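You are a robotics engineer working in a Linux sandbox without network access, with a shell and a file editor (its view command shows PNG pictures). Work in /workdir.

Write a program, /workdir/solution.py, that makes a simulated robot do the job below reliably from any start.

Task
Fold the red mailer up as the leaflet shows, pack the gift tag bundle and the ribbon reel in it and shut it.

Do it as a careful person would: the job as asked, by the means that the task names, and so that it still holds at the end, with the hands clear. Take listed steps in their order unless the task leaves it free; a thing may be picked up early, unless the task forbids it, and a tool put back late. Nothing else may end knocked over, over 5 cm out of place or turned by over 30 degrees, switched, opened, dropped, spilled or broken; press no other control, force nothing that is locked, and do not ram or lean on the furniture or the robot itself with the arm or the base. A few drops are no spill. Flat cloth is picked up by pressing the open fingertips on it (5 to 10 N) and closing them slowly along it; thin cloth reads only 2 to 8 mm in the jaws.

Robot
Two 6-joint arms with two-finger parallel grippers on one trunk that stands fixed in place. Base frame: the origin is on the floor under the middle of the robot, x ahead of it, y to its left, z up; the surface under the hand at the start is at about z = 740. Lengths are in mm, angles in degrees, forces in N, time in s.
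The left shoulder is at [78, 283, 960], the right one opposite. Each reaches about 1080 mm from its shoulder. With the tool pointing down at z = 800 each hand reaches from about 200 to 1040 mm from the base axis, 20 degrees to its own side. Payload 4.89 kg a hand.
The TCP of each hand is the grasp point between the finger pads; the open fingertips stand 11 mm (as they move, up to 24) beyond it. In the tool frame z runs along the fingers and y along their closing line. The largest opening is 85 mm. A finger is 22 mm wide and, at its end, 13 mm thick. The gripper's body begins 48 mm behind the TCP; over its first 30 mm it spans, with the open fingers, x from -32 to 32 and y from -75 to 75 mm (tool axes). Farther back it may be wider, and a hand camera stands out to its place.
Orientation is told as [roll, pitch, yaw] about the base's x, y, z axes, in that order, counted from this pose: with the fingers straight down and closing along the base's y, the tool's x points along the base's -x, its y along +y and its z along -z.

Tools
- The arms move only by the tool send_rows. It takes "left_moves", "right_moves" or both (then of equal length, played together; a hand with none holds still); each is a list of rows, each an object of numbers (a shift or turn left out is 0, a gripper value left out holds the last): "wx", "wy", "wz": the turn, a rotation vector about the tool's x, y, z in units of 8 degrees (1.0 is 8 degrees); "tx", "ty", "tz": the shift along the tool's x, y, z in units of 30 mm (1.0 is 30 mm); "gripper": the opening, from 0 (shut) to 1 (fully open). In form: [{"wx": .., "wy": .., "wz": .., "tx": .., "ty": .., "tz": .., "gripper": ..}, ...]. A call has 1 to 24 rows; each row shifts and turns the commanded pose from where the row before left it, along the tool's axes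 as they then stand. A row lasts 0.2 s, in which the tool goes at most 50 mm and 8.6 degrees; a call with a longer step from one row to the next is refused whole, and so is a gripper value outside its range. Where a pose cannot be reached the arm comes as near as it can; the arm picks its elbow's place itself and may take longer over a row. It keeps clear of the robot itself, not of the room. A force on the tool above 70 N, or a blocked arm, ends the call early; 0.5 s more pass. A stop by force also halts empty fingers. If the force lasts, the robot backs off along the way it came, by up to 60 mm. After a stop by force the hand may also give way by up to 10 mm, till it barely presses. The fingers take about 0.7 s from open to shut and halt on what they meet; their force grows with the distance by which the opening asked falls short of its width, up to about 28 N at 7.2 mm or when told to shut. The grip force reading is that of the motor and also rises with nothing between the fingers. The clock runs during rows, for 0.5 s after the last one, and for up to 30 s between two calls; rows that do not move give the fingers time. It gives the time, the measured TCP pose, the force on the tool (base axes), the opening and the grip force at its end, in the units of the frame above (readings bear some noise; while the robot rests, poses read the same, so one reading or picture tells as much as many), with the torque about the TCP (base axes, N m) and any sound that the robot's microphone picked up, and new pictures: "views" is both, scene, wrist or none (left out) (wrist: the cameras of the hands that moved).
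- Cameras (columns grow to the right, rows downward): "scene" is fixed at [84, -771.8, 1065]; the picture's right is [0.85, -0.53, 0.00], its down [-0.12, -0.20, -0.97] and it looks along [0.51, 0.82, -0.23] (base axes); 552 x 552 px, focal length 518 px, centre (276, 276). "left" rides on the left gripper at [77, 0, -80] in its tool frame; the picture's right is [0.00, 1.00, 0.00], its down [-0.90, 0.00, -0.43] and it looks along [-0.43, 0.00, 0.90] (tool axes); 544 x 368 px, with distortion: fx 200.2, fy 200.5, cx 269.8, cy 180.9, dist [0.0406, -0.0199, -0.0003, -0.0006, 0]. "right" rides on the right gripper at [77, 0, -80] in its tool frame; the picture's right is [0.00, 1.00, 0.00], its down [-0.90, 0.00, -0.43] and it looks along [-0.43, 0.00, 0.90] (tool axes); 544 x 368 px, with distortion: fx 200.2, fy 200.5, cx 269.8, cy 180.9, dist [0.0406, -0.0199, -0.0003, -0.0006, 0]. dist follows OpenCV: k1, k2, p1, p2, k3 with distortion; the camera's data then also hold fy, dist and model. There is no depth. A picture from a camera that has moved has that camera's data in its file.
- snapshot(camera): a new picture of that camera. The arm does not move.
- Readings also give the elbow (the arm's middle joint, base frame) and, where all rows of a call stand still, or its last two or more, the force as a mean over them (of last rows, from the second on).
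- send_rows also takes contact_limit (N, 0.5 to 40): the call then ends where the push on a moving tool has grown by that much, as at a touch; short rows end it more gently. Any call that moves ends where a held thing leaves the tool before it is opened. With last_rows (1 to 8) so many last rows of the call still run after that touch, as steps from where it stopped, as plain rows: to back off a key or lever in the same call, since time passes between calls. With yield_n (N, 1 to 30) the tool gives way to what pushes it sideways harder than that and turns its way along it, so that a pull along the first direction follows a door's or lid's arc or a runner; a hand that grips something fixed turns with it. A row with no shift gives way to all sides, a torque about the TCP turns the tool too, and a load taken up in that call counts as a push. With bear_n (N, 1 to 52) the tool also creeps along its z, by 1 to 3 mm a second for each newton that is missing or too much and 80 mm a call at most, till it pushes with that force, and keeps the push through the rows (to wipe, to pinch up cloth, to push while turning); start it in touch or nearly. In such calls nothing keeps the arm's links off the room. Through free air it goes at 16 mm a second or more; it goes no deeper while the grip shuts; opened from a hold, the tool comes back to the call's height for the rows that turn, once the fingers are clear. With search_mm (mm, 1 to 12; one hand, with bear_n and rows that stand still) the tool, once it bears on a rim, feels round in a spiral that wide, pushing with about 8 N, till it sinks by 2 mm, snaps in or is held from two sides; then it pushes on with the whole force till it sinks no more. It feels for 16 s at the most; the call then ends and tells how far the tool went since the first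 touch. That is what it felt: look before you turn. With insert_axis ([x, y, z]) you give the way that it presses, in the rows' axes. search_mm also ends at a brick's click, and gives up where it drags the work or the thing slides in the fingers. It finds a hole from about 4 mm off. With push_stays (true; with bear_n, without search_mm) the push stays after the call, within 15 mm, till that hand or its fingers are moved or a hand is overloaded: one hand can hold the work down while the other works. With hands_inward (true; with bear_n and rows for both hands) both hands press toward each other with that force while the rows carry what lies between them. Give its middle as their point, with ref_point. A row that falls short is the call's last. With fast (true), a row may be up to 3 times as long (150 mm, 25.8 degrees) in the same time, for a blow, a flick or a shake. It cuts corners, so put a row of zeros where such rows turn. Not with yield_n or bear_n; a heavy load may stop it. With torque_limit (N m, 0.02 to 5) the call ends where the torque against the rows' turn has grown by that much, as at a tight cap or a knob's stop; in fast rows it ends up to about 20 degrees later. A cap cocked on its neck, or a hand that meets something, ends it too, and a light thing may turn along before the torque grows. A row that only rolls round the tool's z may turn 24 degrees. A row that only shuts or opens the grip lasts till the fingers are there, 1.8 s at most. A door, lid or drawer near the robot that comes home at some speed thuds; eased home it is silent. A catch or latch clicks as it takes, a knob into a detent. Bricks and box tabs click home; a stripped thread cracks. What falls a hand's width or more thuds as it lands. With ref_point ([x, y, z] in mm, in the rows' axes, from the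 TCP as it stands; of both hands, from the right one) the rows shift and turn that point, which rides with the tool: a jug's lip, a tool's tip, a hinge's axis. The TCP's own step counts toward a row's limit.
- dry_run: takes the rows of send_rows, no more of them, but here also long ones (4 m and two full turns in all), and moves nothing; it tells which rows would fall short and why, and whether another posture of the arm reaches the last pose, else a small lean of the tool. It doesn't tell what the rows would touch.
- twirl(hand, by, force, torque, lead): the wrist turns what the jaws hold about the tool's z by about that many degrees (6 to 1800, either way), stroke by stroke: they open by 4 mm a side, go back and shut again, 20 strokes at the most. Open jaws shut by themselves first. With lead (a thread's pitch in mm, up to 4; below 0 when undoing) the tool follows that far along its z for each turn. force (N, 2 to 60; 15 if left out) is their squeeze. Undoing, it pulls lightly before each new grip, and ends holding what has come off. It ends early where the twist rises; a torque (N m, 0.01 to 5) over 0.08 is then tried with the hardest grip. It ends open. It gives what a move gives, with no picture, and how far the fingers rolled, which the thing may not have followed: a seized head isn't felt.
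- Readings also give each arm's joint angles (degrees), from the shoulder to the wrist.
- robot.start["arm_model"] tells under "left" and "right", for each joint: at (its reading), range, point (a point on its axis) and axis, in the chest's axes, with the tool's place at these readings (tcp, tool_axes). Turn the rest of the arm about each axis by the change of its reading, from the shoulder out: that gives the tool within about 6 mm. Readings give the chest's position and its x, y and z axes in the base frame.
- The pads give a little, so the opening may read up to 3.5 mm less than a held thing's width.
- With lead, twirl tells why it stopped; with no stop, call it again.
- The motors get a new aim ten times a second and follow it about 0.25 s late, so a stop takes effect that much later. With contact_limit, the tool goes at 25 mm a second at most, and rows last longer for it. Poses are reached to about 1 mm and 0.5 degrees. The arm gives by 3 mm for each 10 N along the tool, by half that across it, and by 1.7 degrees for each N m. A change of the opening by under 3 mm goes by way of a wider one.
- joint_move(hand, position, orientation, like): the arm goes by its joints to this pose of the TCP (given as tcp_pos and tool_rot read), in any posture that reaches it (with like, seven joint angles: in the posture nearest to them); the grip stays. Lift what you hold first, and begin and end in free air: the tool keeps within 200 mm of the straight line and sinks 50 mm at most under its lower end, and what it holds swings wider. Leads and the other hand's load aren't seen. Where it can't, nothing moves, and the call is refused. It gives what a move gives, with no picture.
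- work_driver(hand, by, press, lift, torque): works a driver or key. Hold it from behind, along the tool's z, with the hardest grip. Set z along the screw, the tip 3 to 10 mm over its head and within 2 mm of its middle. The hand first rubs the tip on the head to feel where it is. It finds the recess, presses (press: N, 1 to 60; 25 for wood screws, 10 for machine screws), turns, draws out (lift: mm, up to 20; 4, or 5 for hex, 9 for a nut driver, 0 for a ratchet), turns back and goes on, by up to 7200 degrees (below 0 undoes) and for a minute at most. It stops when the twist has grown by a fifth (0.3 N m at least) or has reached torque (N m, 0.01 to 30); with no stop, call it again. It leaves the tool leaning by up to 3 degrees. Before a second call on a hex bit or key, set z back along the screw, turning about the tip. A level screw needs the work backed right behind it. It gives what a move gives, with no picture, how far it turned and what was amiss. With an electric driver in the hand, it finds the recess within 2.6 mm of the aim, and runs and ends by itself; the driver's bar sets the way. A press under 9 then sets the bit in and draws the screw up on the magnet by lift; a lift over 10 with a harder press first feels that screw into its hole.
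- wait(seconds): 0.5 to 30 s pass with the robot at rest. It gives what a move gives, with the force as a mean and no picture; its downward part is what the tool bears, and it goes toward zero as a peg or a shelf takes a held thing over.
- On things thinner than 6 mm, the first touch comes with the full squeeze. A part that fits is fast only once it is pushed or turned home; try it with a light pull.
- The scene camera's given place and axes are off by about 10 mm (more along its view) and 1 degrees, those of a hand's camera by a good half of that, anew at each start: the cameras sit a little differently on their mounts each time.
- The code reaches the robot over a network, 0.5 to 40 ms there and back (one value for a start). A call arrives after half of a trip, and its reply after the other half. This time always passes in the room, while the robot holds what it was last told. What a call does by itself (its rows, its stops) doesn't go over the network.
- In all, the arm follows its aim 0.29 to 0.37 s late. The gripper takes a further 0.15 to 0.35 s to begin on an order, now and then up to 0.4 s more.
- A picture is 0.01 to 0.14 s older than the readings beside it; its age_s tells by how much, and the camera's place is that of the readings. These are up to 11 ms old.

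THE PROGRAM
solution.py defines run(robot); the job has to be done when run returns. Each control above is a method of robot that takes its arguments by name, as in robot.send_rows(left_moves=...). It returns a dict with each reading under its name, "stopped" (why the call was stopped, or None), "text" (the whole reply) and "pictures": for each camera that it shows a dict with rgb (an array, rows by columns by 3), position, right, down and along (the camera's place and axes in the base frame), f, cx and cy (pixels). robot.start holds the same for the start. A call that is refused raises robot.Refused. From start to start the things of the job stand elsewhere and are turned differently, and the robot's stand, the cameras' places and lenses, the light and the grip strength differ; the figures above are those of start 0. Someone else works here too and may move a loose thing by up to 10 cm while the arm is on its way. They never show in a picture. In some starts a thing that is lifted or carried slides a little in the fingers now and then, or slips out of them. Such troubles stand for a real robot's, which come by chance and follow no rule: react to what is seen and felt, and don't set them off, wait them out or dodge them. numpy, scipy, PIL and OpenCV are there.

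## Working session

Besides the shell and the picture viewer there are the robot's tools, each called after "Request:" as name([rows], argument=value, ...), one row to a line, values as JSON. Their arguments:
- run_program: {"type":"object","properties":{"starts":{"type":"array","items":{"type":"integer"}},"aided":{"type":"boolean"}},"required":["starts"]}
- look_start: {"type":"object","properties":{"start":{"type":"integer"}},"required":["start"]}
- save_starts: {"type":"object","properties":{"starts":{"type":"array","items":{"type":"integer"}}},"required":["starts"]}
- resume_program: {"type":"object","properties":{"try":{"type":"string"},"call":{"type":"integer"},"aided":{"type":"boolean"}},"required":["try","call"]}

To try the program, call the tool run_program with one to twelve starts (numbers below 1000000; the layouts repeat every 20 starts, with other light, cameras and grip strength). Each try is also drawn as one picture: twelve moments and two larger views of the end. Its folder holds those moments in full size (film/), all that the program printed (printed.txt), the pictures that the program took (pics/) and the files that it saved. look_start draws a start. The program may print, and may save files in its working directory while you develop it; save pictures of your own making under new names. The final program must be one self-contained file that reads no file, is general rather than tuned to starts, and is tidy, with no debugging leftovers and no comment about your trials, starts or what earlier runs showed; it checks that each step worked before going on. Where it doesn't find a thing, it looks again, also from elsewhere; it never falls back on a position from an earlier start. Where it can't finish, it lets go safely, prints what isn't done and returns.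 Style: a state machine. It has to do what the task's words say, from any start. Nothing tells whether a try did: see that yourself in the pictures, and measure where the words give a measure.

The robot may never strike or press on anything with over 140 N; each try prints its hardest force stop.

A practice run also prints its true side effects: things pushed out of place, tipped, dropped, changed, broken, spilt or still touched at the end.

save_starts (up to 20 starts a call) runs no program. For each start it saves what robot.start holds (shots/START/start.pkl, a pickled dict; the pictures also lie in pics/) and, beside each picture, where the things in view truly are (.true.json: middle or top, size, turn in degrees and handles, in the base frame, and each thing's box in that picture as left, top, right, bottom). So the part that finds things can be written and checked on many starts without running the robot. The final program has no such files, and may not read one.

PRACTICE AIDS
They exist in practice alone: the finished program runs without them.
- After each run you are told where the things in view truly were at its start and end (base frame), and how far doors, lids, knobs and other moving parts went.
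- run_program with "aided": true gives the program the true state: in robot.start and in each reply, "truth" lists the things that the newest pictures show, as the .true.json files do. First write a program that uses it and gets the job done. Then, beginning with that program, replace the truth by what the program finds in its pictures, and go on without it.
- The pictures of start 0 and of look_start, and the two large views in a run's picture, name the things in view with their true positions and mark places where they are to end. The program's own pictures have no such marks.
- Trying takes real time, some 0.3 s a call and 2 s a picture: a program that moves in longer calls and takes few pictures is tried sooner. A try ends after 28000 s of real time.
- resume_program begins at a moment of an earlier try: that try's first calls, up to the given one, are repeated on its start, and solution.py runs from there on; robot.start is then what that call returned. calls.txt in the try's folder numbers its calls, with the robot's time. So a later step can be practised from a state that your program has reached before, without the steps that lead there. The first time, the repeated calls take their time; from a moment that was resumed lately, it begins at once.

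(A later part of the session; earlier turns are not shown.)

View /workdir/my/a.png

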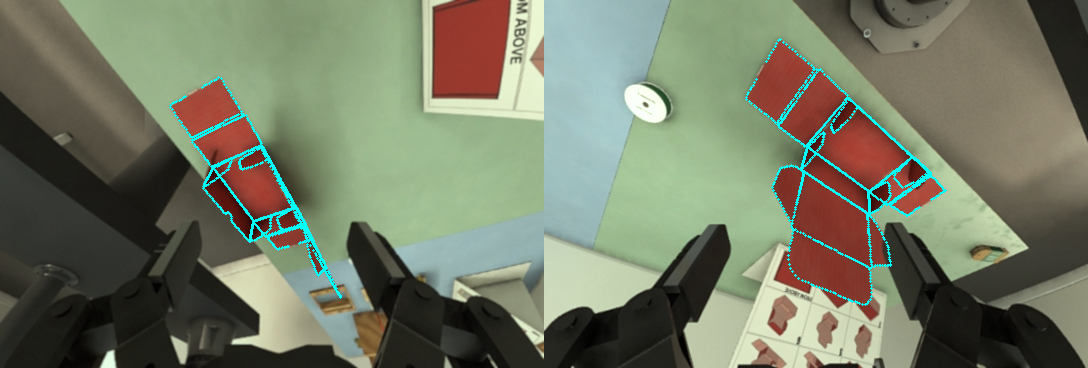

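```bash
cd /workdir; ./L 047_start65 375 397 | cut -c1-140| sed 's/<tuck_flap//; s/ R[FB]E:[0-9/]*//g'; echo; ./L 047_start71 315 337 | cut -c1-140 | sed 's/<tuck_flap//; s/ R[FB]E:[0-9/]*//g'
```

```text
#375 814s travel<lower_lid R(9,114,129.0)o24
#376 819s lower_lid R(10,-19,90.3)o24 lid=67 back=91
#377 821s lower_lid R(10,-19,90.3)o24
#378 824s lower_lid R(9,48,174.6)o24 lid=38
   locate #380 moved 3.2 share 0.99 err(0.8,0.3,0.6) LFE:82/89 LBE:84/90 LW:89/94
== tuck_flap at call 380
#381 827s travel R(13,-47,163.5)o24
#382 833s tuck_flap R(12,-51,100.7)o24 F(1.8,-3.1,1.3) lid=55 back=90 flap=92
#383 837s tuck_flap R(12,-56,66.6)o24 lid=79 back=84
#384 838s tuck_flap R(12,-80,74.3)o24
#385 840s travel<press_lid R(10,-25,109.7)o36
#386 843s press_lid R(11,-26,61.8)o36 lid=94 flap=85
#387 844s feel<press_lid R(11,-26,55.5)o36 F(0.5,-0.2,3.2) lid=98 flap=81
#388 865s wait<press_lid L(-90,-1,53.6)o57 F(-0.5,0.1,20.9) R(11,-26,55.5)o36 F(0.5,0.1,3.4)
#389 868s press_lid R(12,-26,109.9)o36
#390 873s wait<press_lid L(-90,-1,53.6)o57 F(-0.5,-0.1,20.9) R(12,-26,109.8)o36
#391 874s ease_off<travel L(-90,-1,54.5)o55 STOP:stopped in row 3 (left hand): the held thing left the tool; the commanded pose is now the m
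#392 876s ease_off<travel L(-90,-1,64.8)o55
#393 878s travel<inspect L(-125,81,129.6)o86 R(127,8,129.9)o85 RI=92
   locate #395 moved 1.6 share 0.99 err(-0.5,0.9,0.8) lid:90/98 flap:107/81 LFE:82/89 LBE:84/89 LW:89/94
#396 881s withdraw L(-136,84,246.1)o86
#397 883s withdraw R(134,0,245.0)o85
!! The mailer is packed and shut.
TRUE LW=94 LBE=89 LI=92 LT=88 LO=90 lid=98 back=84 flap=81 LFE=89 RI=92 RW=93 front=86 RO=90 RFE=89 RT=87 RBE=89

#315 705s travel<lower_lid R(11,115,129.4)o24
#316 710s lower_lid R(13,-19,91.2)o24 back=91 lid=67
#317 712s lower_lid R(13,-19,91.2)o24
#318 716s lower_lid R(13,48,173.5)o24 lid=37
   locate #320 moved 1.2 share 0.99 err(0.9,0.0,-0.2)
== tuck_flap at call 320
#321 719s travel R(13,-48,164.8)o24
#322 724s tuck_flap R(12,-51,98.6)o24 F(1.5,-2.6,1.3) LT=88 lid=52 flap=100
#323 728s tuck_flap R(12,-57,63.9)o24 F(0.6,-2.8,0.9) lid=72 flap=107
#324 729s tuck_flap R(13,-83,71.4)o24 flap=100
#325 731s travel<press_lid R(11,-25,107.4)o36
#326 734s press_lid R(11,-27,62.6)o36 lid=87 flap=92
#327 736s feel<press_lid R(10,-27,56.1)o36 lid=92 flap=88
#328 756s wait<press_lid L(-87,1,54.4)o57 F(-0.8,-0.0,20.9) R(10,-27,56.1)o36
#329 759s press_lid R(9,-28,110.9)o36
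#330 764s wait<press_lid L(-87,1,54.4)o57 F(-0.7,-0.1,20.9) R(8,-28,110.8)o36
#331 765s ease_off<travel L(-88,1,55.0)o55 F(-0.4,-1.1,2.4) STOP:stopped in row 3 (left hand): the held thing left the tool; the commanded p
#332 767s ease_off<travel L(-87,2,66.0)o55
#333 769s travel<inspect L(-116,91,130.7)o85 R(124,-7,131.9)o85
   locate #335 moved 1.9 share 1.00 err(0.1,0.0,0.3)
#336 772s withdraw L(-126,97,243.8)o85 F(0.6,-1.2,-1.0)
#337 774s withdraw R(129,-15,243.0)o85
!! The mailer is packed and shut.
TRUE RI=93 RT=87 RO=90 LI=92 RBE=89 LT=88 RFE=89 LBE=89 LO=90 back=91 front=86 lid=92 LFE=90 RW=96 LW=93 flap=88
```

```bash
cd /workdir; ls; wc -l src/*; cat b.py; cat src/a_geom.py
```

```text
L
S
b.py
my
pics
runs
shots
solution.py
src
start0
  127 src/a_geom.py
  372 src/b_vision.py
  160 src/c_rig.py
  795 src/d_job.py
 1454 total
#!/usr/bin/env python3
"""b.py final | b.py [stop=S] [from=RUN_startN:CALL] [extra=file]"""
import sys,glob,pickle,base64
src=''.join(open(f).read() for f in sorted(glob.glob('/workdir/src/[a-z]_*.py')))
a=dict((x.split('=',1)+[True])[:2] for x in sys.argv[1:])
if 'final' not in a:
    saved=''
    if 'from' in a:
        r,n=a['from'].split(':'); d=glob.glob(f'/workdir/runs/{r}*')[0]
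        S=[s for s in pickle.load(open(d+'/states.pkl','rb')) if s[1]==int(n)][0]
        saved=base64.b64encode(S[2]).decode(); print('resume',d.split('/')[-1],S[:2])
    if 'extra' in a: src+='\n'+open(a['extra']).read()
    src+=f"\nSTOP={a.get('stop')!r}\nSAVED={saved!r}\n"+open('/workdir/my/dev.py').read()
compile(src,'s','exec'); open('/workdir/solution.py','w').write(src)
import re
from collections import Counter, namedtuple
from functools import partial

import cv2
import numpy as np
from scipy.ndimage import map_coordinates
from scipy.spatial.transform import Rotation

HANDS = ("left", "right")
SIDE = {"left": -1, "right": 1}
OTHER = {"left": "right", "right": "left"}
TABLE_Z = 740.0
FACING = -90  # the mailer's yaw with its front wall toward the robot


class Trouble(Exception):
    """A step did not work."""


def vec(*values):
    return np.array(values, float)


def sin(degrees):
    return np.sin(np.radians(degrees))


def cos(degrees):
    return np.cos(np.radians(degrees))


def wrap(degrees):
    return (degrees + 180) % 360 - 180


def turn(axis, degrees):
    axis = np.eye(3)["xyz".index(axis)] if isinstance(axis, str) else vec(*axis)
    return cv2.Rodrigues(axis / np.linalg.norm(axis) * np.radians(degrees))[0]


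# ------------------------------------------------------------------------------------------------ the mailer
# Mailer frame: origin on the table under the middle of the base, X to the right, Y toward the lid, Z up.
CARD = 1.6
WALL_Y, LID_Y, FLAP_Y = 50.9, 108.3, 207.8
SIDE_X, TOP_X, INNER_X, EDGE_X = 80.9, 137.9, 142.7, 198.3
EAR_X, WING_X, WING_EDGE_X = 78.5, 72.5, 121.4


def panel_table():
    """name -> (parent, point on the crease, crease axis, outline in the flat blank)"""
    def symmetric(half):
        return half + [(-x, y) for x, y in reversed(half) if x]

    ear = [(EAR_X, 52.7), (120.8, 52.7), (125.4, 57.7), (125.4, 90.6), (100.5, 105), (EAR_X, 106.6)]
    wing = [(WING_X, 110.5), (81, 112), (89, 115.3), (97, 121), (105, 129), (113.5, 140), (WING_EDGE_X, 152.4),
            (WING_EDGE_X, 185.8), (WING_X, 203.3)]
    front = [(0, -97.5), (7.4, -100.6), (10.5, -108.2), (EAR_X, -108.2), (EAR_X, -WALL_Y)]
    flap = [(68.3, FLAP_Y), (68.3, 237.3), (66.2, 247.3), (57.5, 256.5), (46.8, 259.2)]
    table = {
        "base": (None, None, None, symmetric([(SIDE_X, -WALL_Y), (SIDE_X, WALL_Y)])),
        "front": ("base", (0, -WALL_Y), (-1, 0), symmetric(front)),
        "back": ("base", (0, WALL_Y), (1, 0), symmetric([(EAR_X, WALL_Y), (EAR_X, LID_Y)])),
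        "lid": ("back", (0, LID_Y), (1, 0), symmetric([(WING_X, LID_Y), (WING_X, FLAP_Y)])),
        "flap": ("lid", (0, FLAP_Y), (1, 0), symmetric(flap)),
    }
    for hand, s in SIDE.items():
        for name, parent, outline in (
                ("front ear", "front", [(x, -y) for x, y in ear]),
                ("back ear", "back", ear),
                ("outer", "base", [(SIDE_X, -52.2), (TOP_X, -52.2), (TOP_X, 52.2), (SIDE_X, 52.2)]),
                ("top", f"{hand} outer", [(TOP_X, -48.8), (INNER_X, -48.8), (INNER_X, 48.8), (TOP_X, 48.8)]),
                ("inner", f"{hand} top", [(INNER_X, -48.7), (EDGE_X, -45.8), (EDGE_X, 45.8), (INNER_X, 48.7)]),
                ("wing", "lid", wing)):
            table[f"{hand} {name}"] = (parent, (s * outline[0][0], 0), (0, -s), [(s * x, y) for x, y in outline])
    return table


PANELS = panel_table()


class Mailer:
    """Where the mailer is (x, y, z, yaw) and how far each of its creases is folded, in degrees."""

    def __init__(self, x, y, z, yaw):
        self.state = {"x": x, "y": y, "z": z, "yaw": yaw, **{name: 0.0 for name in PANELS if name != "base"}}

    def __getitem__(self, key):
        return self.state[key]

    def but(self, changes):
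        other = Mailer(0, 0, 0, 0)
        other.state = {**self.state, **changes}
        return other

    @property
    def origin(self):
        return vec(self["x"], self["y"], self["z"])

    @property
    def axes(self):
        return turn("z", self["yaw"])

    def to_world(self, points):
        return np.asarray(points, float) @ self.axes.T + self.origin

    def to_local(self, points):
        return (np.asarray(points, float) - self.origin) @ self.axes

    def frames(self):
        """name -> (R, t), which take a point of the flat blank to where it now is in the base frame."""
        frames = {"base": (self.axes, self.origin)}
        for name, (parent, point, axis, _) in PANELS.items():
            if parent:
                R, t = frames[parent]
                fold, pivot = turn((*axis, 0), self[name]), vec(*point, CARD / 2)
                frames[name] = (R @ fold, t + R @ (pivot - fold @ pivot))
        return frames

    def outlines(self):
        return {name: np.array([(x, y, CARD / 2) for x, y in PANELS[name][3]]) @ R.T + t
                for name, (R, t) in self.frames().items()}


def bench(x, y):
    """A frame on the table with the axes of a mailer that faces the robot."""
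    return Mailer(x, y, TABLE_Z, FACING)
```

```bash
cd /workdir; cat src/c_rig.py
```

```text
# ------------------------------------------------------------------------------------------------ moving
Pose = namedtuple("Pose", "position axes opening")
DOWN = np.diag([-1.0, 1, -1])
WIDEST = 85.0
GIVE = vec(0.15, 0.15, 0.3)  # mm for each newton, along the tool's axes
PAD_X, PAD_Y = 11.0, 6.5  # half the width of a pad, and its thickness


def tip_length(opening):
    """How far the fingertips stand beyond the TCP."""
    return float(np.interp(opening, [0, 20, 42.5, 60, 75, 85], [24.3, 24.3, 22.5, 19.3, 15, 11]))


def hand_pose(frame, point, camera=-90, lean=0, toward=0, opening=0, offset=(0, 0)):
    """The pose with the fingertips at `point` of `frame`.

    The hand's camera stands out along the heading `camera`; then the hand leans by `lean` to the heading `toward`.
    `offset` (tool x, y) picks a point of the tips' plane other than its middle."""
    axes = frame.axes @ turn((-sin(toward), cos(toward), 0), lean) @ turn("z", camera + 180) @ DOWN
    return Pose(frame.to_world(point) - axes @ vec(*offset, tip_length(opening)), axes, opening)


def clasp(mailer, panel, point, origin, camera, opening=0):
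    """The pose with the fingers astride `panel` and, once shut, their tips at its `point`.

    They come from the heading `origin`, and the camera is to the left (1) or right (-1) of that heading.
    Point and heading are those of the flat blank."""
    R, t = mailer.frames()[panel]
    x, z = camera * vec(-sin(origin), cos(origin), 0), -vec(cos(origin), sin(origin), 0)
    axes = R @ np.array([x, np.cross(z, x), z]).T
    return Pose(R @ vec(*point, CARD / 2) + t - axes[:, 2] * tip_length(0), axes, opening)


def backed(pose, distance, opening=None):
    return shifted(pose, -distance * pose.axes[:, 2], opening)


def shifted(pose, shift, opening=None):
    return Pose(pose.position + shift, pose.axes, pose.opening if opening is None else opening)


def raised(pose, height, opening=None):
    return shifted(pose, vec(0, 0, height), opening)


def tip_of(pose):
    return pose.position + pose.axes[:, 2] * tip_length(pose.opening)


class Arms:
    """Both arms. Turns paths of poses into the rows that the robot takes, and keeps track of what was ordered."""

    def __init__(self, robot):
        self.robot, self.reading = robot, robot.start
        self.aim, self.pressing, self.sounds = {}, set(), ""
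        self.laden = None  # the hand that carries an item
        for hand in HANDS:
            self.aim[hand] = self.pose(hand)._replace(opening=min(WIDEST, max(0.0, self.opening(hand))))

    def opening(self, hand):
        return self.reading[f"{hand}_opening"]

    def force(self, hand):
        return vec(*self.reading.get(f"{hand}_mean force", self.reading[f"{hand}_force"]))

    def pose(self, hand):
        axes = Rotation.from_euler("xyz", self.reading[f"{hand}_tool_rot"], degrees=True).as_matrix() @ DOWN
        return Pose(vec(*self.reading[f"{hand}_tcp_pos"]), axes, self.opening(hand))

    def tip(self, hand):
        return tip_of(self.pose(hand))

    def sync(self, hand):
        """Takes the order that the hand follows from where it is and how far its load bends it."""
        position, axes, _ = self.pose(hand)
        force = self.force(hand)
        if np.linalg.norm(force) > 3:
            position = position - axes @ (GIVE * (force @ axes))
        self.aim[hand] = Pose(position, axes, self.aim[hand].opening)

    def plan(self, paths, step, spin):
        """The hands' poses row by row, beginning with their present ones."""
        paths = {hand: [path] if isinstance(path, Pose) else list(path) for hand, path in paths.items()}
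        poses = {hand: [self.aim[hand]] for hand in paths}
        for i in range(max(map(len, paths.values()))):
            legs = {hand: (poses[hand][-1], path[min(i, len(path) - 1)]) for hand, path in paths.items()}
            turns = {hand: Rotation.from_matrix(a.axes.T @ b.axes).as_rotvec() for hand, (a, b) in legs.items()}
            count = max(max(np.linalg.norm(b.position - a.position) / step,
                            np.degrees(np.linalg.norm(turns[hand])) / spin, 1) for hand, (a, b) in legs.items())
            for share in np.linspace(0, 1, int(np.ceil(count - 1e-6)) + 1)[1:]:
                for hand, (a, b) in legs.items():
                    poses[hand].append(Pose(a.position + share * (b.position - a.position),
                                            a.axes @ cv2.Rodrigues(share * turns[hand])[0], b.opening))
        return poses

    def move(self, paths, step=45, spin=8, hold=0, **options):
        """Leads each hand of `paths` (hand -> poses) through its poses; returns why it was stopped, if it was."""
        poses = {hand: path + path[-1:] * hold for hand, path in self.plan(paths, step, spin).items()}
        total = len(next(iter(poses.values()))) - 1
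        for first in range(0, total, 24):
            parts = {hand: path[first:first + 25] for hand, path in poses.items()}
            rows = {f"{hand}_moves": list(map(self.row, part, part[1:])) for hand, part in parts.items()}
            self.reading = self.robot.send_rows(**rows, **options)
            stopped = self.reading["stopped"] or "".join(re.findall(r".*out of reach.*", self.reading["text"]))
            self.sounds += " ".join(re.findall(r"heard: .*", self.reading["text"]))
            row = re.search(r"row (\d+)", stopped or "")
            done = min(first + (int(row[1]) if row else 24), total)
            for hand, path in poses.items():
                self.aim[hand] = path[done]
                if stopped or "bear_n" in options:
                    self.sync(hand)
            if stopped and "left the tool" in stopped and not self.laden:
                return self.move({hand: path[done:] for hand, path in poses.items()}, step, spin, **options)
            if stopped:
                return stopped
        return None

    @staticmethod
    def row(a, b):
        shift = (b.position - a.position) @ a.axes / 30
        spin = Rotation.from_matrix(a.axes.T @ b.axes).as_rotvec(degrees=True) / 8
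        row = {key: round(float(value), 6) for key, value in zip(("tx", "ty", "tz", "wx", "wy", "wz"), (*shift, *spin))}
        if b.opening != a.opening:
            row["gripper"] = float(np.clip(b.opening / WIDEST, 0, 1))
        return row

    def go(self, paths, **options):
        """A move that nothing should stop."""
        stopped = self.move(paths, **options)
        if stopped:
            raise Trouble(f"the arm was stopped: {stopped}")

    def feel(self, hand, shift, limit=2.5, step=1.2):
        """Creeps by `shift` and tells whether the hand touched something on the way."""
        return bool(self.move({hand: shifted(self.aim[hand], shift)}, step=step, contact_limit=limit))

    def press(self, hand, force):
        """Presses straight down with `force` and keeps doing so."""
        axis = [float(a) for a in vec(0, 0, -1) @ self.aim[hand].axes]
        self.pressing.add(hand)
        self.go({hand: self.aim[hand]}, hold=5, bear_n=force, push_stays=True, insert_axis=axis)

    def ease_off(self, hand):
        """Ends the push of `press`."""
        if hand in self.pressing:
            self.pressing.remove(hand)
            self.sync(hand)
            self.go({hand: raised(self.pose(hand), 12, self.aim[hand].opening)}, step=8, hold=2)
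            self.sync(hand)

    def grip(self, hand, opening):
        self.go({hand: self.aim[hand]._replace(opening=opening)})

    def wait(self, seconds):
        self.reading = self.robot.wait(seconds=seconds)

    def picture(self, hand):
        return self.robot.snapshot(camera=hand)["pictures"][hand]
```

```bash
cd /workdir; sed -n 1,330p src/d_job.py
```

```text
# ------------------------------------------------------------------------------------------------ getting about
WALL = LID_Y - WALL_Y
HIGHEST = TABLE_Z + 245  # fingertips at this height pass over the mailer however it is folded


def heading(hand, degrees):
    """A heading that is given for the right side, mirrored for the left."""
    return degrees if hand == "right" else 180 - degrees


def twist(pose):
    """The heading of the hand's camera in the base frame, 0 to 360: the wrist cannot pass through 0."""
    quaternion = Rotation.from_matrix(pose.axes @ DOWN).as_quat()
    return (np.degrees(2 * np.arctan2(quaternion[2], quaternion[3])) + 180) % 360


def halfway(a, b):
    upright = turn("z", (twist(a) + twist(b)) / 2 + 180) @ DOWN
    half = Rotation.from_matrix(a.axes.T @ b.axes).as_rotvec() / 2
    axes = upright if abs(twist(a) - twist(b)) > 120 else a.axes @ cv2.Rodrigues(half)[0]
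    return Pose((a.position + b.position) / 2, axes, b.opening)


def reach(hand, points):
    """How far places on the table are from the axis of a hand's arm."""
    return np.linalg.norm(points[..., :2] - (60, -420 * SIDE[hand]), axis=-1)


def distance(a, b):
    return np.linalg.norm(a.origin - b.origin)


class Workplace:
    """What is known about the table and the things on it, and the ways to look at them and move among them."""

    def __init__(self, robot):
        self.arms = Arms(robot)
        self.mounts = {hand: np.zeros(6) for hand in HANDS}
        self.mailer = self.table = None
        self.items = dict.fromkeys(ITEMS)  # name -> the frame in which it lies, or None while that is not known
        self.packed = set()
        self.doubted = []  # the creases that may have changed since they were last seen

    def at(self, point, **options):
        return hand_pose(self.mailer, point, **options)

    def work_spot(self):
        return bench(np.clip(self.table.back - 290, self.table.edge + 60, self.table.edge + 80), 0)

    def ceiling(self):
        return max(outline[:, 2].max() for outline in self.mailer.outlines().values()) + 35

    def travel(self, goals, ceiling=None):
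        """Leads each hand through the free air above the mailer to its goal, or along its list of them."""
        paths, ceiling = {}, ceiling or self.ceiling()
        for hand, goal in goals.items():
            self.arms.ease_off(hand)
            goal = [goal] if isinstance(goal, Pose) else goal
            up, over = (raised(pose, max(0, ceiling - tip_of(pose)[2])) for pose in (self.arms.aim[hand], goal[0]))
            paths[hand] = [up, halfway(up, over), over, *goal]
        self.arms.go(paths, hold=2)
        for hand in goals:
            self.arms.sync(hand)

    def stand_aside(self, hand):
        self.travel({hand: hand_pose(self.work_spot(), (330 * SIDE[hand], 0, 180), opening=WIDEST)})

    def views(self, hands=HANDS):
        return [View(hand, self.arms.picture(hand), self.mounts[hand]) for hand in hands]

    def overview(self, places=((490, 190), (620, 170))):
        """Pictures of the whole table from high up."""
        views = []
        for x, y in places:
            self.travel({hand: hand_pose(bench(x, 0), (y * s, 0, 330), lean=8, toward=90, opening=WIDEST)
                         for hand, s in SIDE.items()}, HIGHEST)
            views += self.views()
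        return views

    def locate(self, views, creases=()):
        """Brings the mailer's pose and the angles of `creases` up to date; returns how far it had moved."""
        found = search_mailer(views, self.mailer, creases)
        if red_share(views, found) < 0.8:
            raise Trouble("the mailer does not look as it should")
        found = fit_mailer(views, found, {"x": 8, "y": 8, "yaw": 3, **dict.fromkeys(creases, 15)})[0]
        moved, self.mailer = distance(found, self.mailer) + 1.5 * abs(wrap(found["yaw"] - self.mailer["yaw"])), found
        return moved

    def confirm(self, creases=()):
        """Makes sure, from where the hands are, that the mailer is still about where they are heading."""
        if self.locate(self.views(), creases) > 22:
            raise Trouble("the mailer has been moved")

    def approach(self, hand, pose, back):
        """Brings a hand to a pose on the mailer, with a last look from `back` mm short of it."""
        before = self.mailer
        self.travel({hand: backed(pose, back)})
        self.confirm()
        pose = Pose(self.mailer.to_world(before.to_local(pose.position)), self.mailer.axes @ before.axes.T @ pose.axes, pose.opening)
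        self.arms.go({hand: [backed(pose, back), pose]}, step=20, hold=2)

    def expect(self, angles):
        self.mailer = self.mailer.but(angles)
        self.doubted += [name for name in angles if name not in self.doubted]

    def inspect(self):
        """Looks at the mailer from two opposite corners and measures the creases that are in doubt."""
        frame, height = bench(*self.mailer.origin[:2]), max(130, self.ceiling() - TABLE_Z)
        self.travel({hand: hand_pose(frame, (x, y, height), way, 10, way, WIDEST)
                     for hand, x, y, way in (("left", -120, 90, 155), ("right", 125, 0, -50))})
        self.locate(self.views(), self.doubted)
        self.doubted = []

    def survey(self):
        """Finds the flat blank, calibrates the cameras on it, and maps the table."""
        wide = self.overview()
        blank = find_blank(wide) or find_blank(wide + self.overview(((420, 330), (680, 330))))
        if not blank:
            raise Trouble("the flat mailer was not found")
        frame, close = bench(*blank.to_world((0, 50, 0))[:2]), []
        for x, y, camera, lean in ((125, -10, -90, 10), (110, -20, -10, 0)):
            self.arms.go({hand: hand_pose(frame, (x * s, y, 160), heading(hand, camera), lean, 90, WIDEST)
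                          for hand, s in SIDE.items()}, hold=2)
            close += self.views()
        mounts = {hand: np.zeros(6) for hand in HANDS}
        blank, agreeing = fit_mailer(wide + close, blank, {"x": 20, "y": 20, "yaw": 5}, mounts, (20, 14, 10, 7, 5, 4, 3, 3))
        if min(red_share([view], blank) for view in close) < 0.8 or agreeing < 1200:
            raise Trouble("the mailer did not lie still")
        self.mounts, self.mailer = mounts, blank
        self.map_table(wide)

    def map_table(self, views):
        self.items = {name: find_item(views, name) or self.items[name] for name in ITEMS}
        footprints = [footprint(name, frame) for name, frame in self.items.items() if frame]
        self.table = Table(views, [*self.mailer.outlines().values(), *footprints])

    def look_around(self, places=((490, 190), (620, 170))):
        """Finds the mailer and the items anew."""
        views = self.overview(places)
        self.locate(views, self.doubted)
        for name in ITEMS.keys() - self.packed:
            self.items[name] = find_item(views, name) or self.items[name]

    def seek(self, name):
        for places in (((490, 190), (620, 170)), ((420, 330), (680, 330)), ((430, 110), (560, 420))):
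            self.look_around(places)
            if self.items[name]:
                return
        raise Trouble(f"the {ITEMS[name].title} was not found")

    def let_go(self, hand, opening=35, back=50):
        self.arms.grip(hand, opening)
        self.arms.go({hand: backed(self.arms.aim[hand], back)})

    def withdraw(self):
        """Lets go of whatever is held, setting an item down first, and lifts both hands clear."""
        arms = self.arms
        for hand in HANDS:
            arms.sync(hand)
            if arms.laden == hand and arms.opening(hand) > arms.aim[hand].opening + 4:
                arms.feel(hand, vec(0, 0, TABLE_Z + 2 - arms.tip(hand)[2]), limit=3, step=4)
            arms.ease_off(hand)
            if arms.opening(hand) > arms.aim[hand].opening + 0.8:
                arms.move({hand: arms.aim[hand]._replace(opening=min(WIDEST, arms.opening(hand) + 14))}, hold=3)
        arms.laden = None
        for hand in HANDS:
            if arms.tip(hand)[2] < HIGHEST - 10:
                clear = backed(arms.aim[hand], 60)
                arms.move({hand: [clear, raised(clear, max(0, HIGHEST - tip_of(clear)[2]))]}, step=25)


# ------------------------------------------------------------------------------------------------ the two items
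REEL_PLACE, BUNDLE_PLACE = vec(43, 21), vec(-13, 2)  # in the box, where the lid's wings pass them


def nearer_hand(frame):
    return "left" if frame["y"] > 0 else "right"


def grasp(frame, name, spare=0):
    """The hand on an item that lies in the middle of `frame`, with its length along Y."""
    item = ITEMS[name]
    pose = hand_pose(frame, (0, item.hold, 4 + PAD_X * sin(item.lean)), lean=item.lean, toward=-90, opening=item.width)
    return pose._replace(opening=item.width + spare)


class Packer(Workplace):
    """Moves the items out of the way, and later into the box."""

    def freed(self):
        """The mailer once it has been drawn out from under the leaflet, if it lies there."""
        foot = self.table.snag(self.mailer)
        if not foot:
            return self.mailer
        depth = max(foot.to_local(outline)[:, 1].max() for outline in self.mailer.outlines().values())
        x, y, _ = self.mailer.origin - (depth + 30) * foot.axes[:, 1]
        return self.mailer.but({"x": x, "y": y})

    def route(self):
        """The mailer's way to the work spot, which keeps it clear of the leaflet."""
        start, goal = self.freed(), self.work_spot()
        route = [start]
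        for share in np.linspace(0, 1, 13):
            x, y, _ = start.origin + share * (goal.origin - start.origin)
            stage = start.but({"x": x, "y": y, "yaw": FACING + (1 - share) * wrap(start["yaw"] - FACING)})
            beyond = max(outline[:, 0].max() for outline in stage.outlines().values()) + 20 - self.table.back
            route.append(stage.but({"x": x - max(0, beyond)}))
        return route

    def clearance(self):
        """How far each cell of the table is from the room that the mailer and the fingers need for folding."""
        stages = [self.mailer, *(stage.but({"front": 86}) for stage in self.route())]
        zones = [outline for stage in stages for outline in stage.outlines().values()]
        zones.append(self.work_spot().to_world(polygon((-228, -120), (228, -120), (228, 110), (170, 260), (-130, 260), (-228, 110))))
        if self.mailer["front"] < 62:
            zones.append(self.mailer.to_world(polygon((-60, -135), (60, -135), (60, 0), (-60, 0))))
        return self.table.ground.depth(self.table.ground.mask(zones) == 0)

    def in_the_way(self, name):
        return self.clearance()[self.table.ground.mask([footprint(name, self.items[name])]) > 0].min(initial=99) < 14

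    def clear_away(self, name):
        """Moves an item to the nearest place on the mat that is out of the way."""
        ground, radius = self.table.ground, ITEMS[name].length / 2
        others = [footprint(other, frame) for other, frame in self.items.items() if frame and other != name]
        x, y, _ = np.moveaxis(ground.points, -1, 0)
        hand = nearer_hand(self.items[name])
        barred = (x > 820) | (y * SIDE[hand] > 0) | (reach(hand, ground.points) < 375)
        cost = np.linalg.norm(ground.points - self.items[name].origin, axis=-1) + 1e4 * barred
        for room, wanted, weight in ((self.clearance(), 26, 30), (self.table.room, 5, 60), (self.table.room, 40, 4),
                                     (ground.depth(ground.mask(others) == 0), 60, 30)):
            cost += weight * np.maximum(0, radius + wanted - room)
        spot = bench(*ground.points[np.unravel_index(cost.argmin(), cost.shape)][:2])
        self.pick(hand, name)
        self.carry(hand, name, [grasp(spot, name)], self.ceiling())
        self.set_down(hand, name, grasp(spot, name))
        self.items[name] = self.sight(hand, name, spot)

    def sight(self, hand, name, spot):
        """Looks down on an item that should be at `spot`, and returns where it is."""
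        self.travel({hand: hand_pose(spot, (0, 50, 110), opening=WIDEST)})
        found = find_item(self.views([hand]), name, (spot.origin[:2], 140), 1.5)
        if not found:
            self.items[name] = None
            raise Trouble(f"the {ITEMS[name].title} is not where it was")
        return found

    def around(self, hand, name):
        """The open hand around an item. Close to the arm's foot, it leans sideways rather than toward that."""
        frame = self.items[name]
        if ITEMS[name].lean and reach(hand, frame.origin) < 375:
            frame = frame.but({"yaw": FACING - 125 * SIDE[hand]})
        return grasp(frame, name, 26)

    def pick(self, hand, name):
        """Takes an item from the table."""
        item, arms = ITEMS[name], self.arms
        self.stand_aside(OTHER[hand])
        self.items[name] = self.sight(hand, name, self.items[name])
        for _ in range(3):
            pose = self.around(hand, name)
            arms.go({hand: [raised(pose, 90), raised(pose, 32)]}, hold=2)
            found = find_item(self.views([hand]), name, (self.items[name].origin[:2], 70), 1.5)
            settled = found and distance(found, self.items[name]) < 6
            self.items[name] = found or self.sight(hand, name, self.items[name])
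            if settled:
                break
        if arms.move({hand: self.around(hand, name)}, step=5, contact_limit=6):
            raise Trouble(f"a finger landed on something beside the {item.title}")
        arms.grip(hand, item.width - 10)
        self.check_hold(hand, name)
        arms.laden, self.items[name] = hand, None

    def carry(self, hand, name, goals, height):
        """Carries the item, with the fingertips at `height`, to over each of the poses `goals`."""
        opening = self.arms.aim[hand].opening
        self.travel({hand: [raised(goal, height - tip_of(goal)[2], opening) for goal in goals]}, height)
        self.check_hold(hand, name)

    def check_hold(self, hand, name):
        if abs(self.arms.opening(hand) - ITEMS[name].width) > 5:
            raise Trouble(f"the {ITEMS[name].title} is not between the fingers")

    def set_down(self, hand, name, goal):
        """Lowers the item to the pose `goal`, or till it rests, and leaves it there."""
        arms = self.arms
        arms.move({hand: raised(goal, -3, arms.aim[hand].opening)}, step=3, contact_limit=3)
        self.check_hold(hand, name)
        if arms.tip(hand)[2] > tip_of(goal)[2] + 25:
            arms.go({hand: raised(arms.aim[hand], 25)})
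            raise Trouble(f"the {ITEMS[name].title} met something on its way down")
        arms.laden = None
        arms.go({hand: arms.aim[hand]._replace(opening=ITEMS[name].width + 6)}, hold=3)
        arms.go({hand: raised(arms.aim[hand], 80)}, step=25)

    def in_box(self, name):
        frame = self.items[name]
        return bool(frame) and all(np.abs(self.mailer.to_local(frame.origin)[:2]) < (SIDE_X - 15, WALL_Y - 10))

    def look_in_box(self, hand, name):
        self.travel({hand: self.at((0, 40, HIGHEST - TABLE_Z), opening=WIDEST)})
        views = self.views()
        self.locate(views)
        self.items[name] = find_item([views[HANDS.index(hand)]], name, (self.mailer.origin[:2], 120), 1.5)
        if not self.in_box(name):
            raise Trouble(f"the {ITEMS[name].title} is not in the box")

    def push_reel(self, hand):
        """Pushes the reel from where it lies in the box into the right rear corner."""
        start = self.mailer.to_local(self.items["reel"].origin)[:2]
        way = (REEL_PLACE - start) / np.linalg.norm(REEL_PLACE - start)
        behind = ITEMS["reel"].width / 2 + 12 * abs(way[0]) + 6 * abs(way[1])
        first, last = np.clip(start - (behind + 5) * way, (-42, -32), (44, 24)), REEL_PLACE - behind * way
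        path = [self.at((*point, z), lean=15, toward=-55)
                for point, z in ((first, 30), (first, 7), (last, 7), (last - 7 * way, 7), (last - 7 * way, 90))]
        self.travel({hand: path[0]})
        if self.arms.move({hand: path[1]}, step=5, contact_limit=5):
            raise Trouble("there is no room behind the reel")
        self.arms.go({hand: path[2:]}, step=12)

    def put_in(self, hand, name):
        """Brings an item in over a side wall, ahead of the lid and its wings."""
        def over(x, y):
            return grasp(Mailer(*self.mailer.to_world((x, y, CARD)), self.mailer["yaw"]), name)

        self.pick(hand, name)
        x, y = (3, REEL_PLACE[1]) if name == "reel" else BUNDLE_PLACE
        self.locate(self.views([OTHER[hand]]))
```

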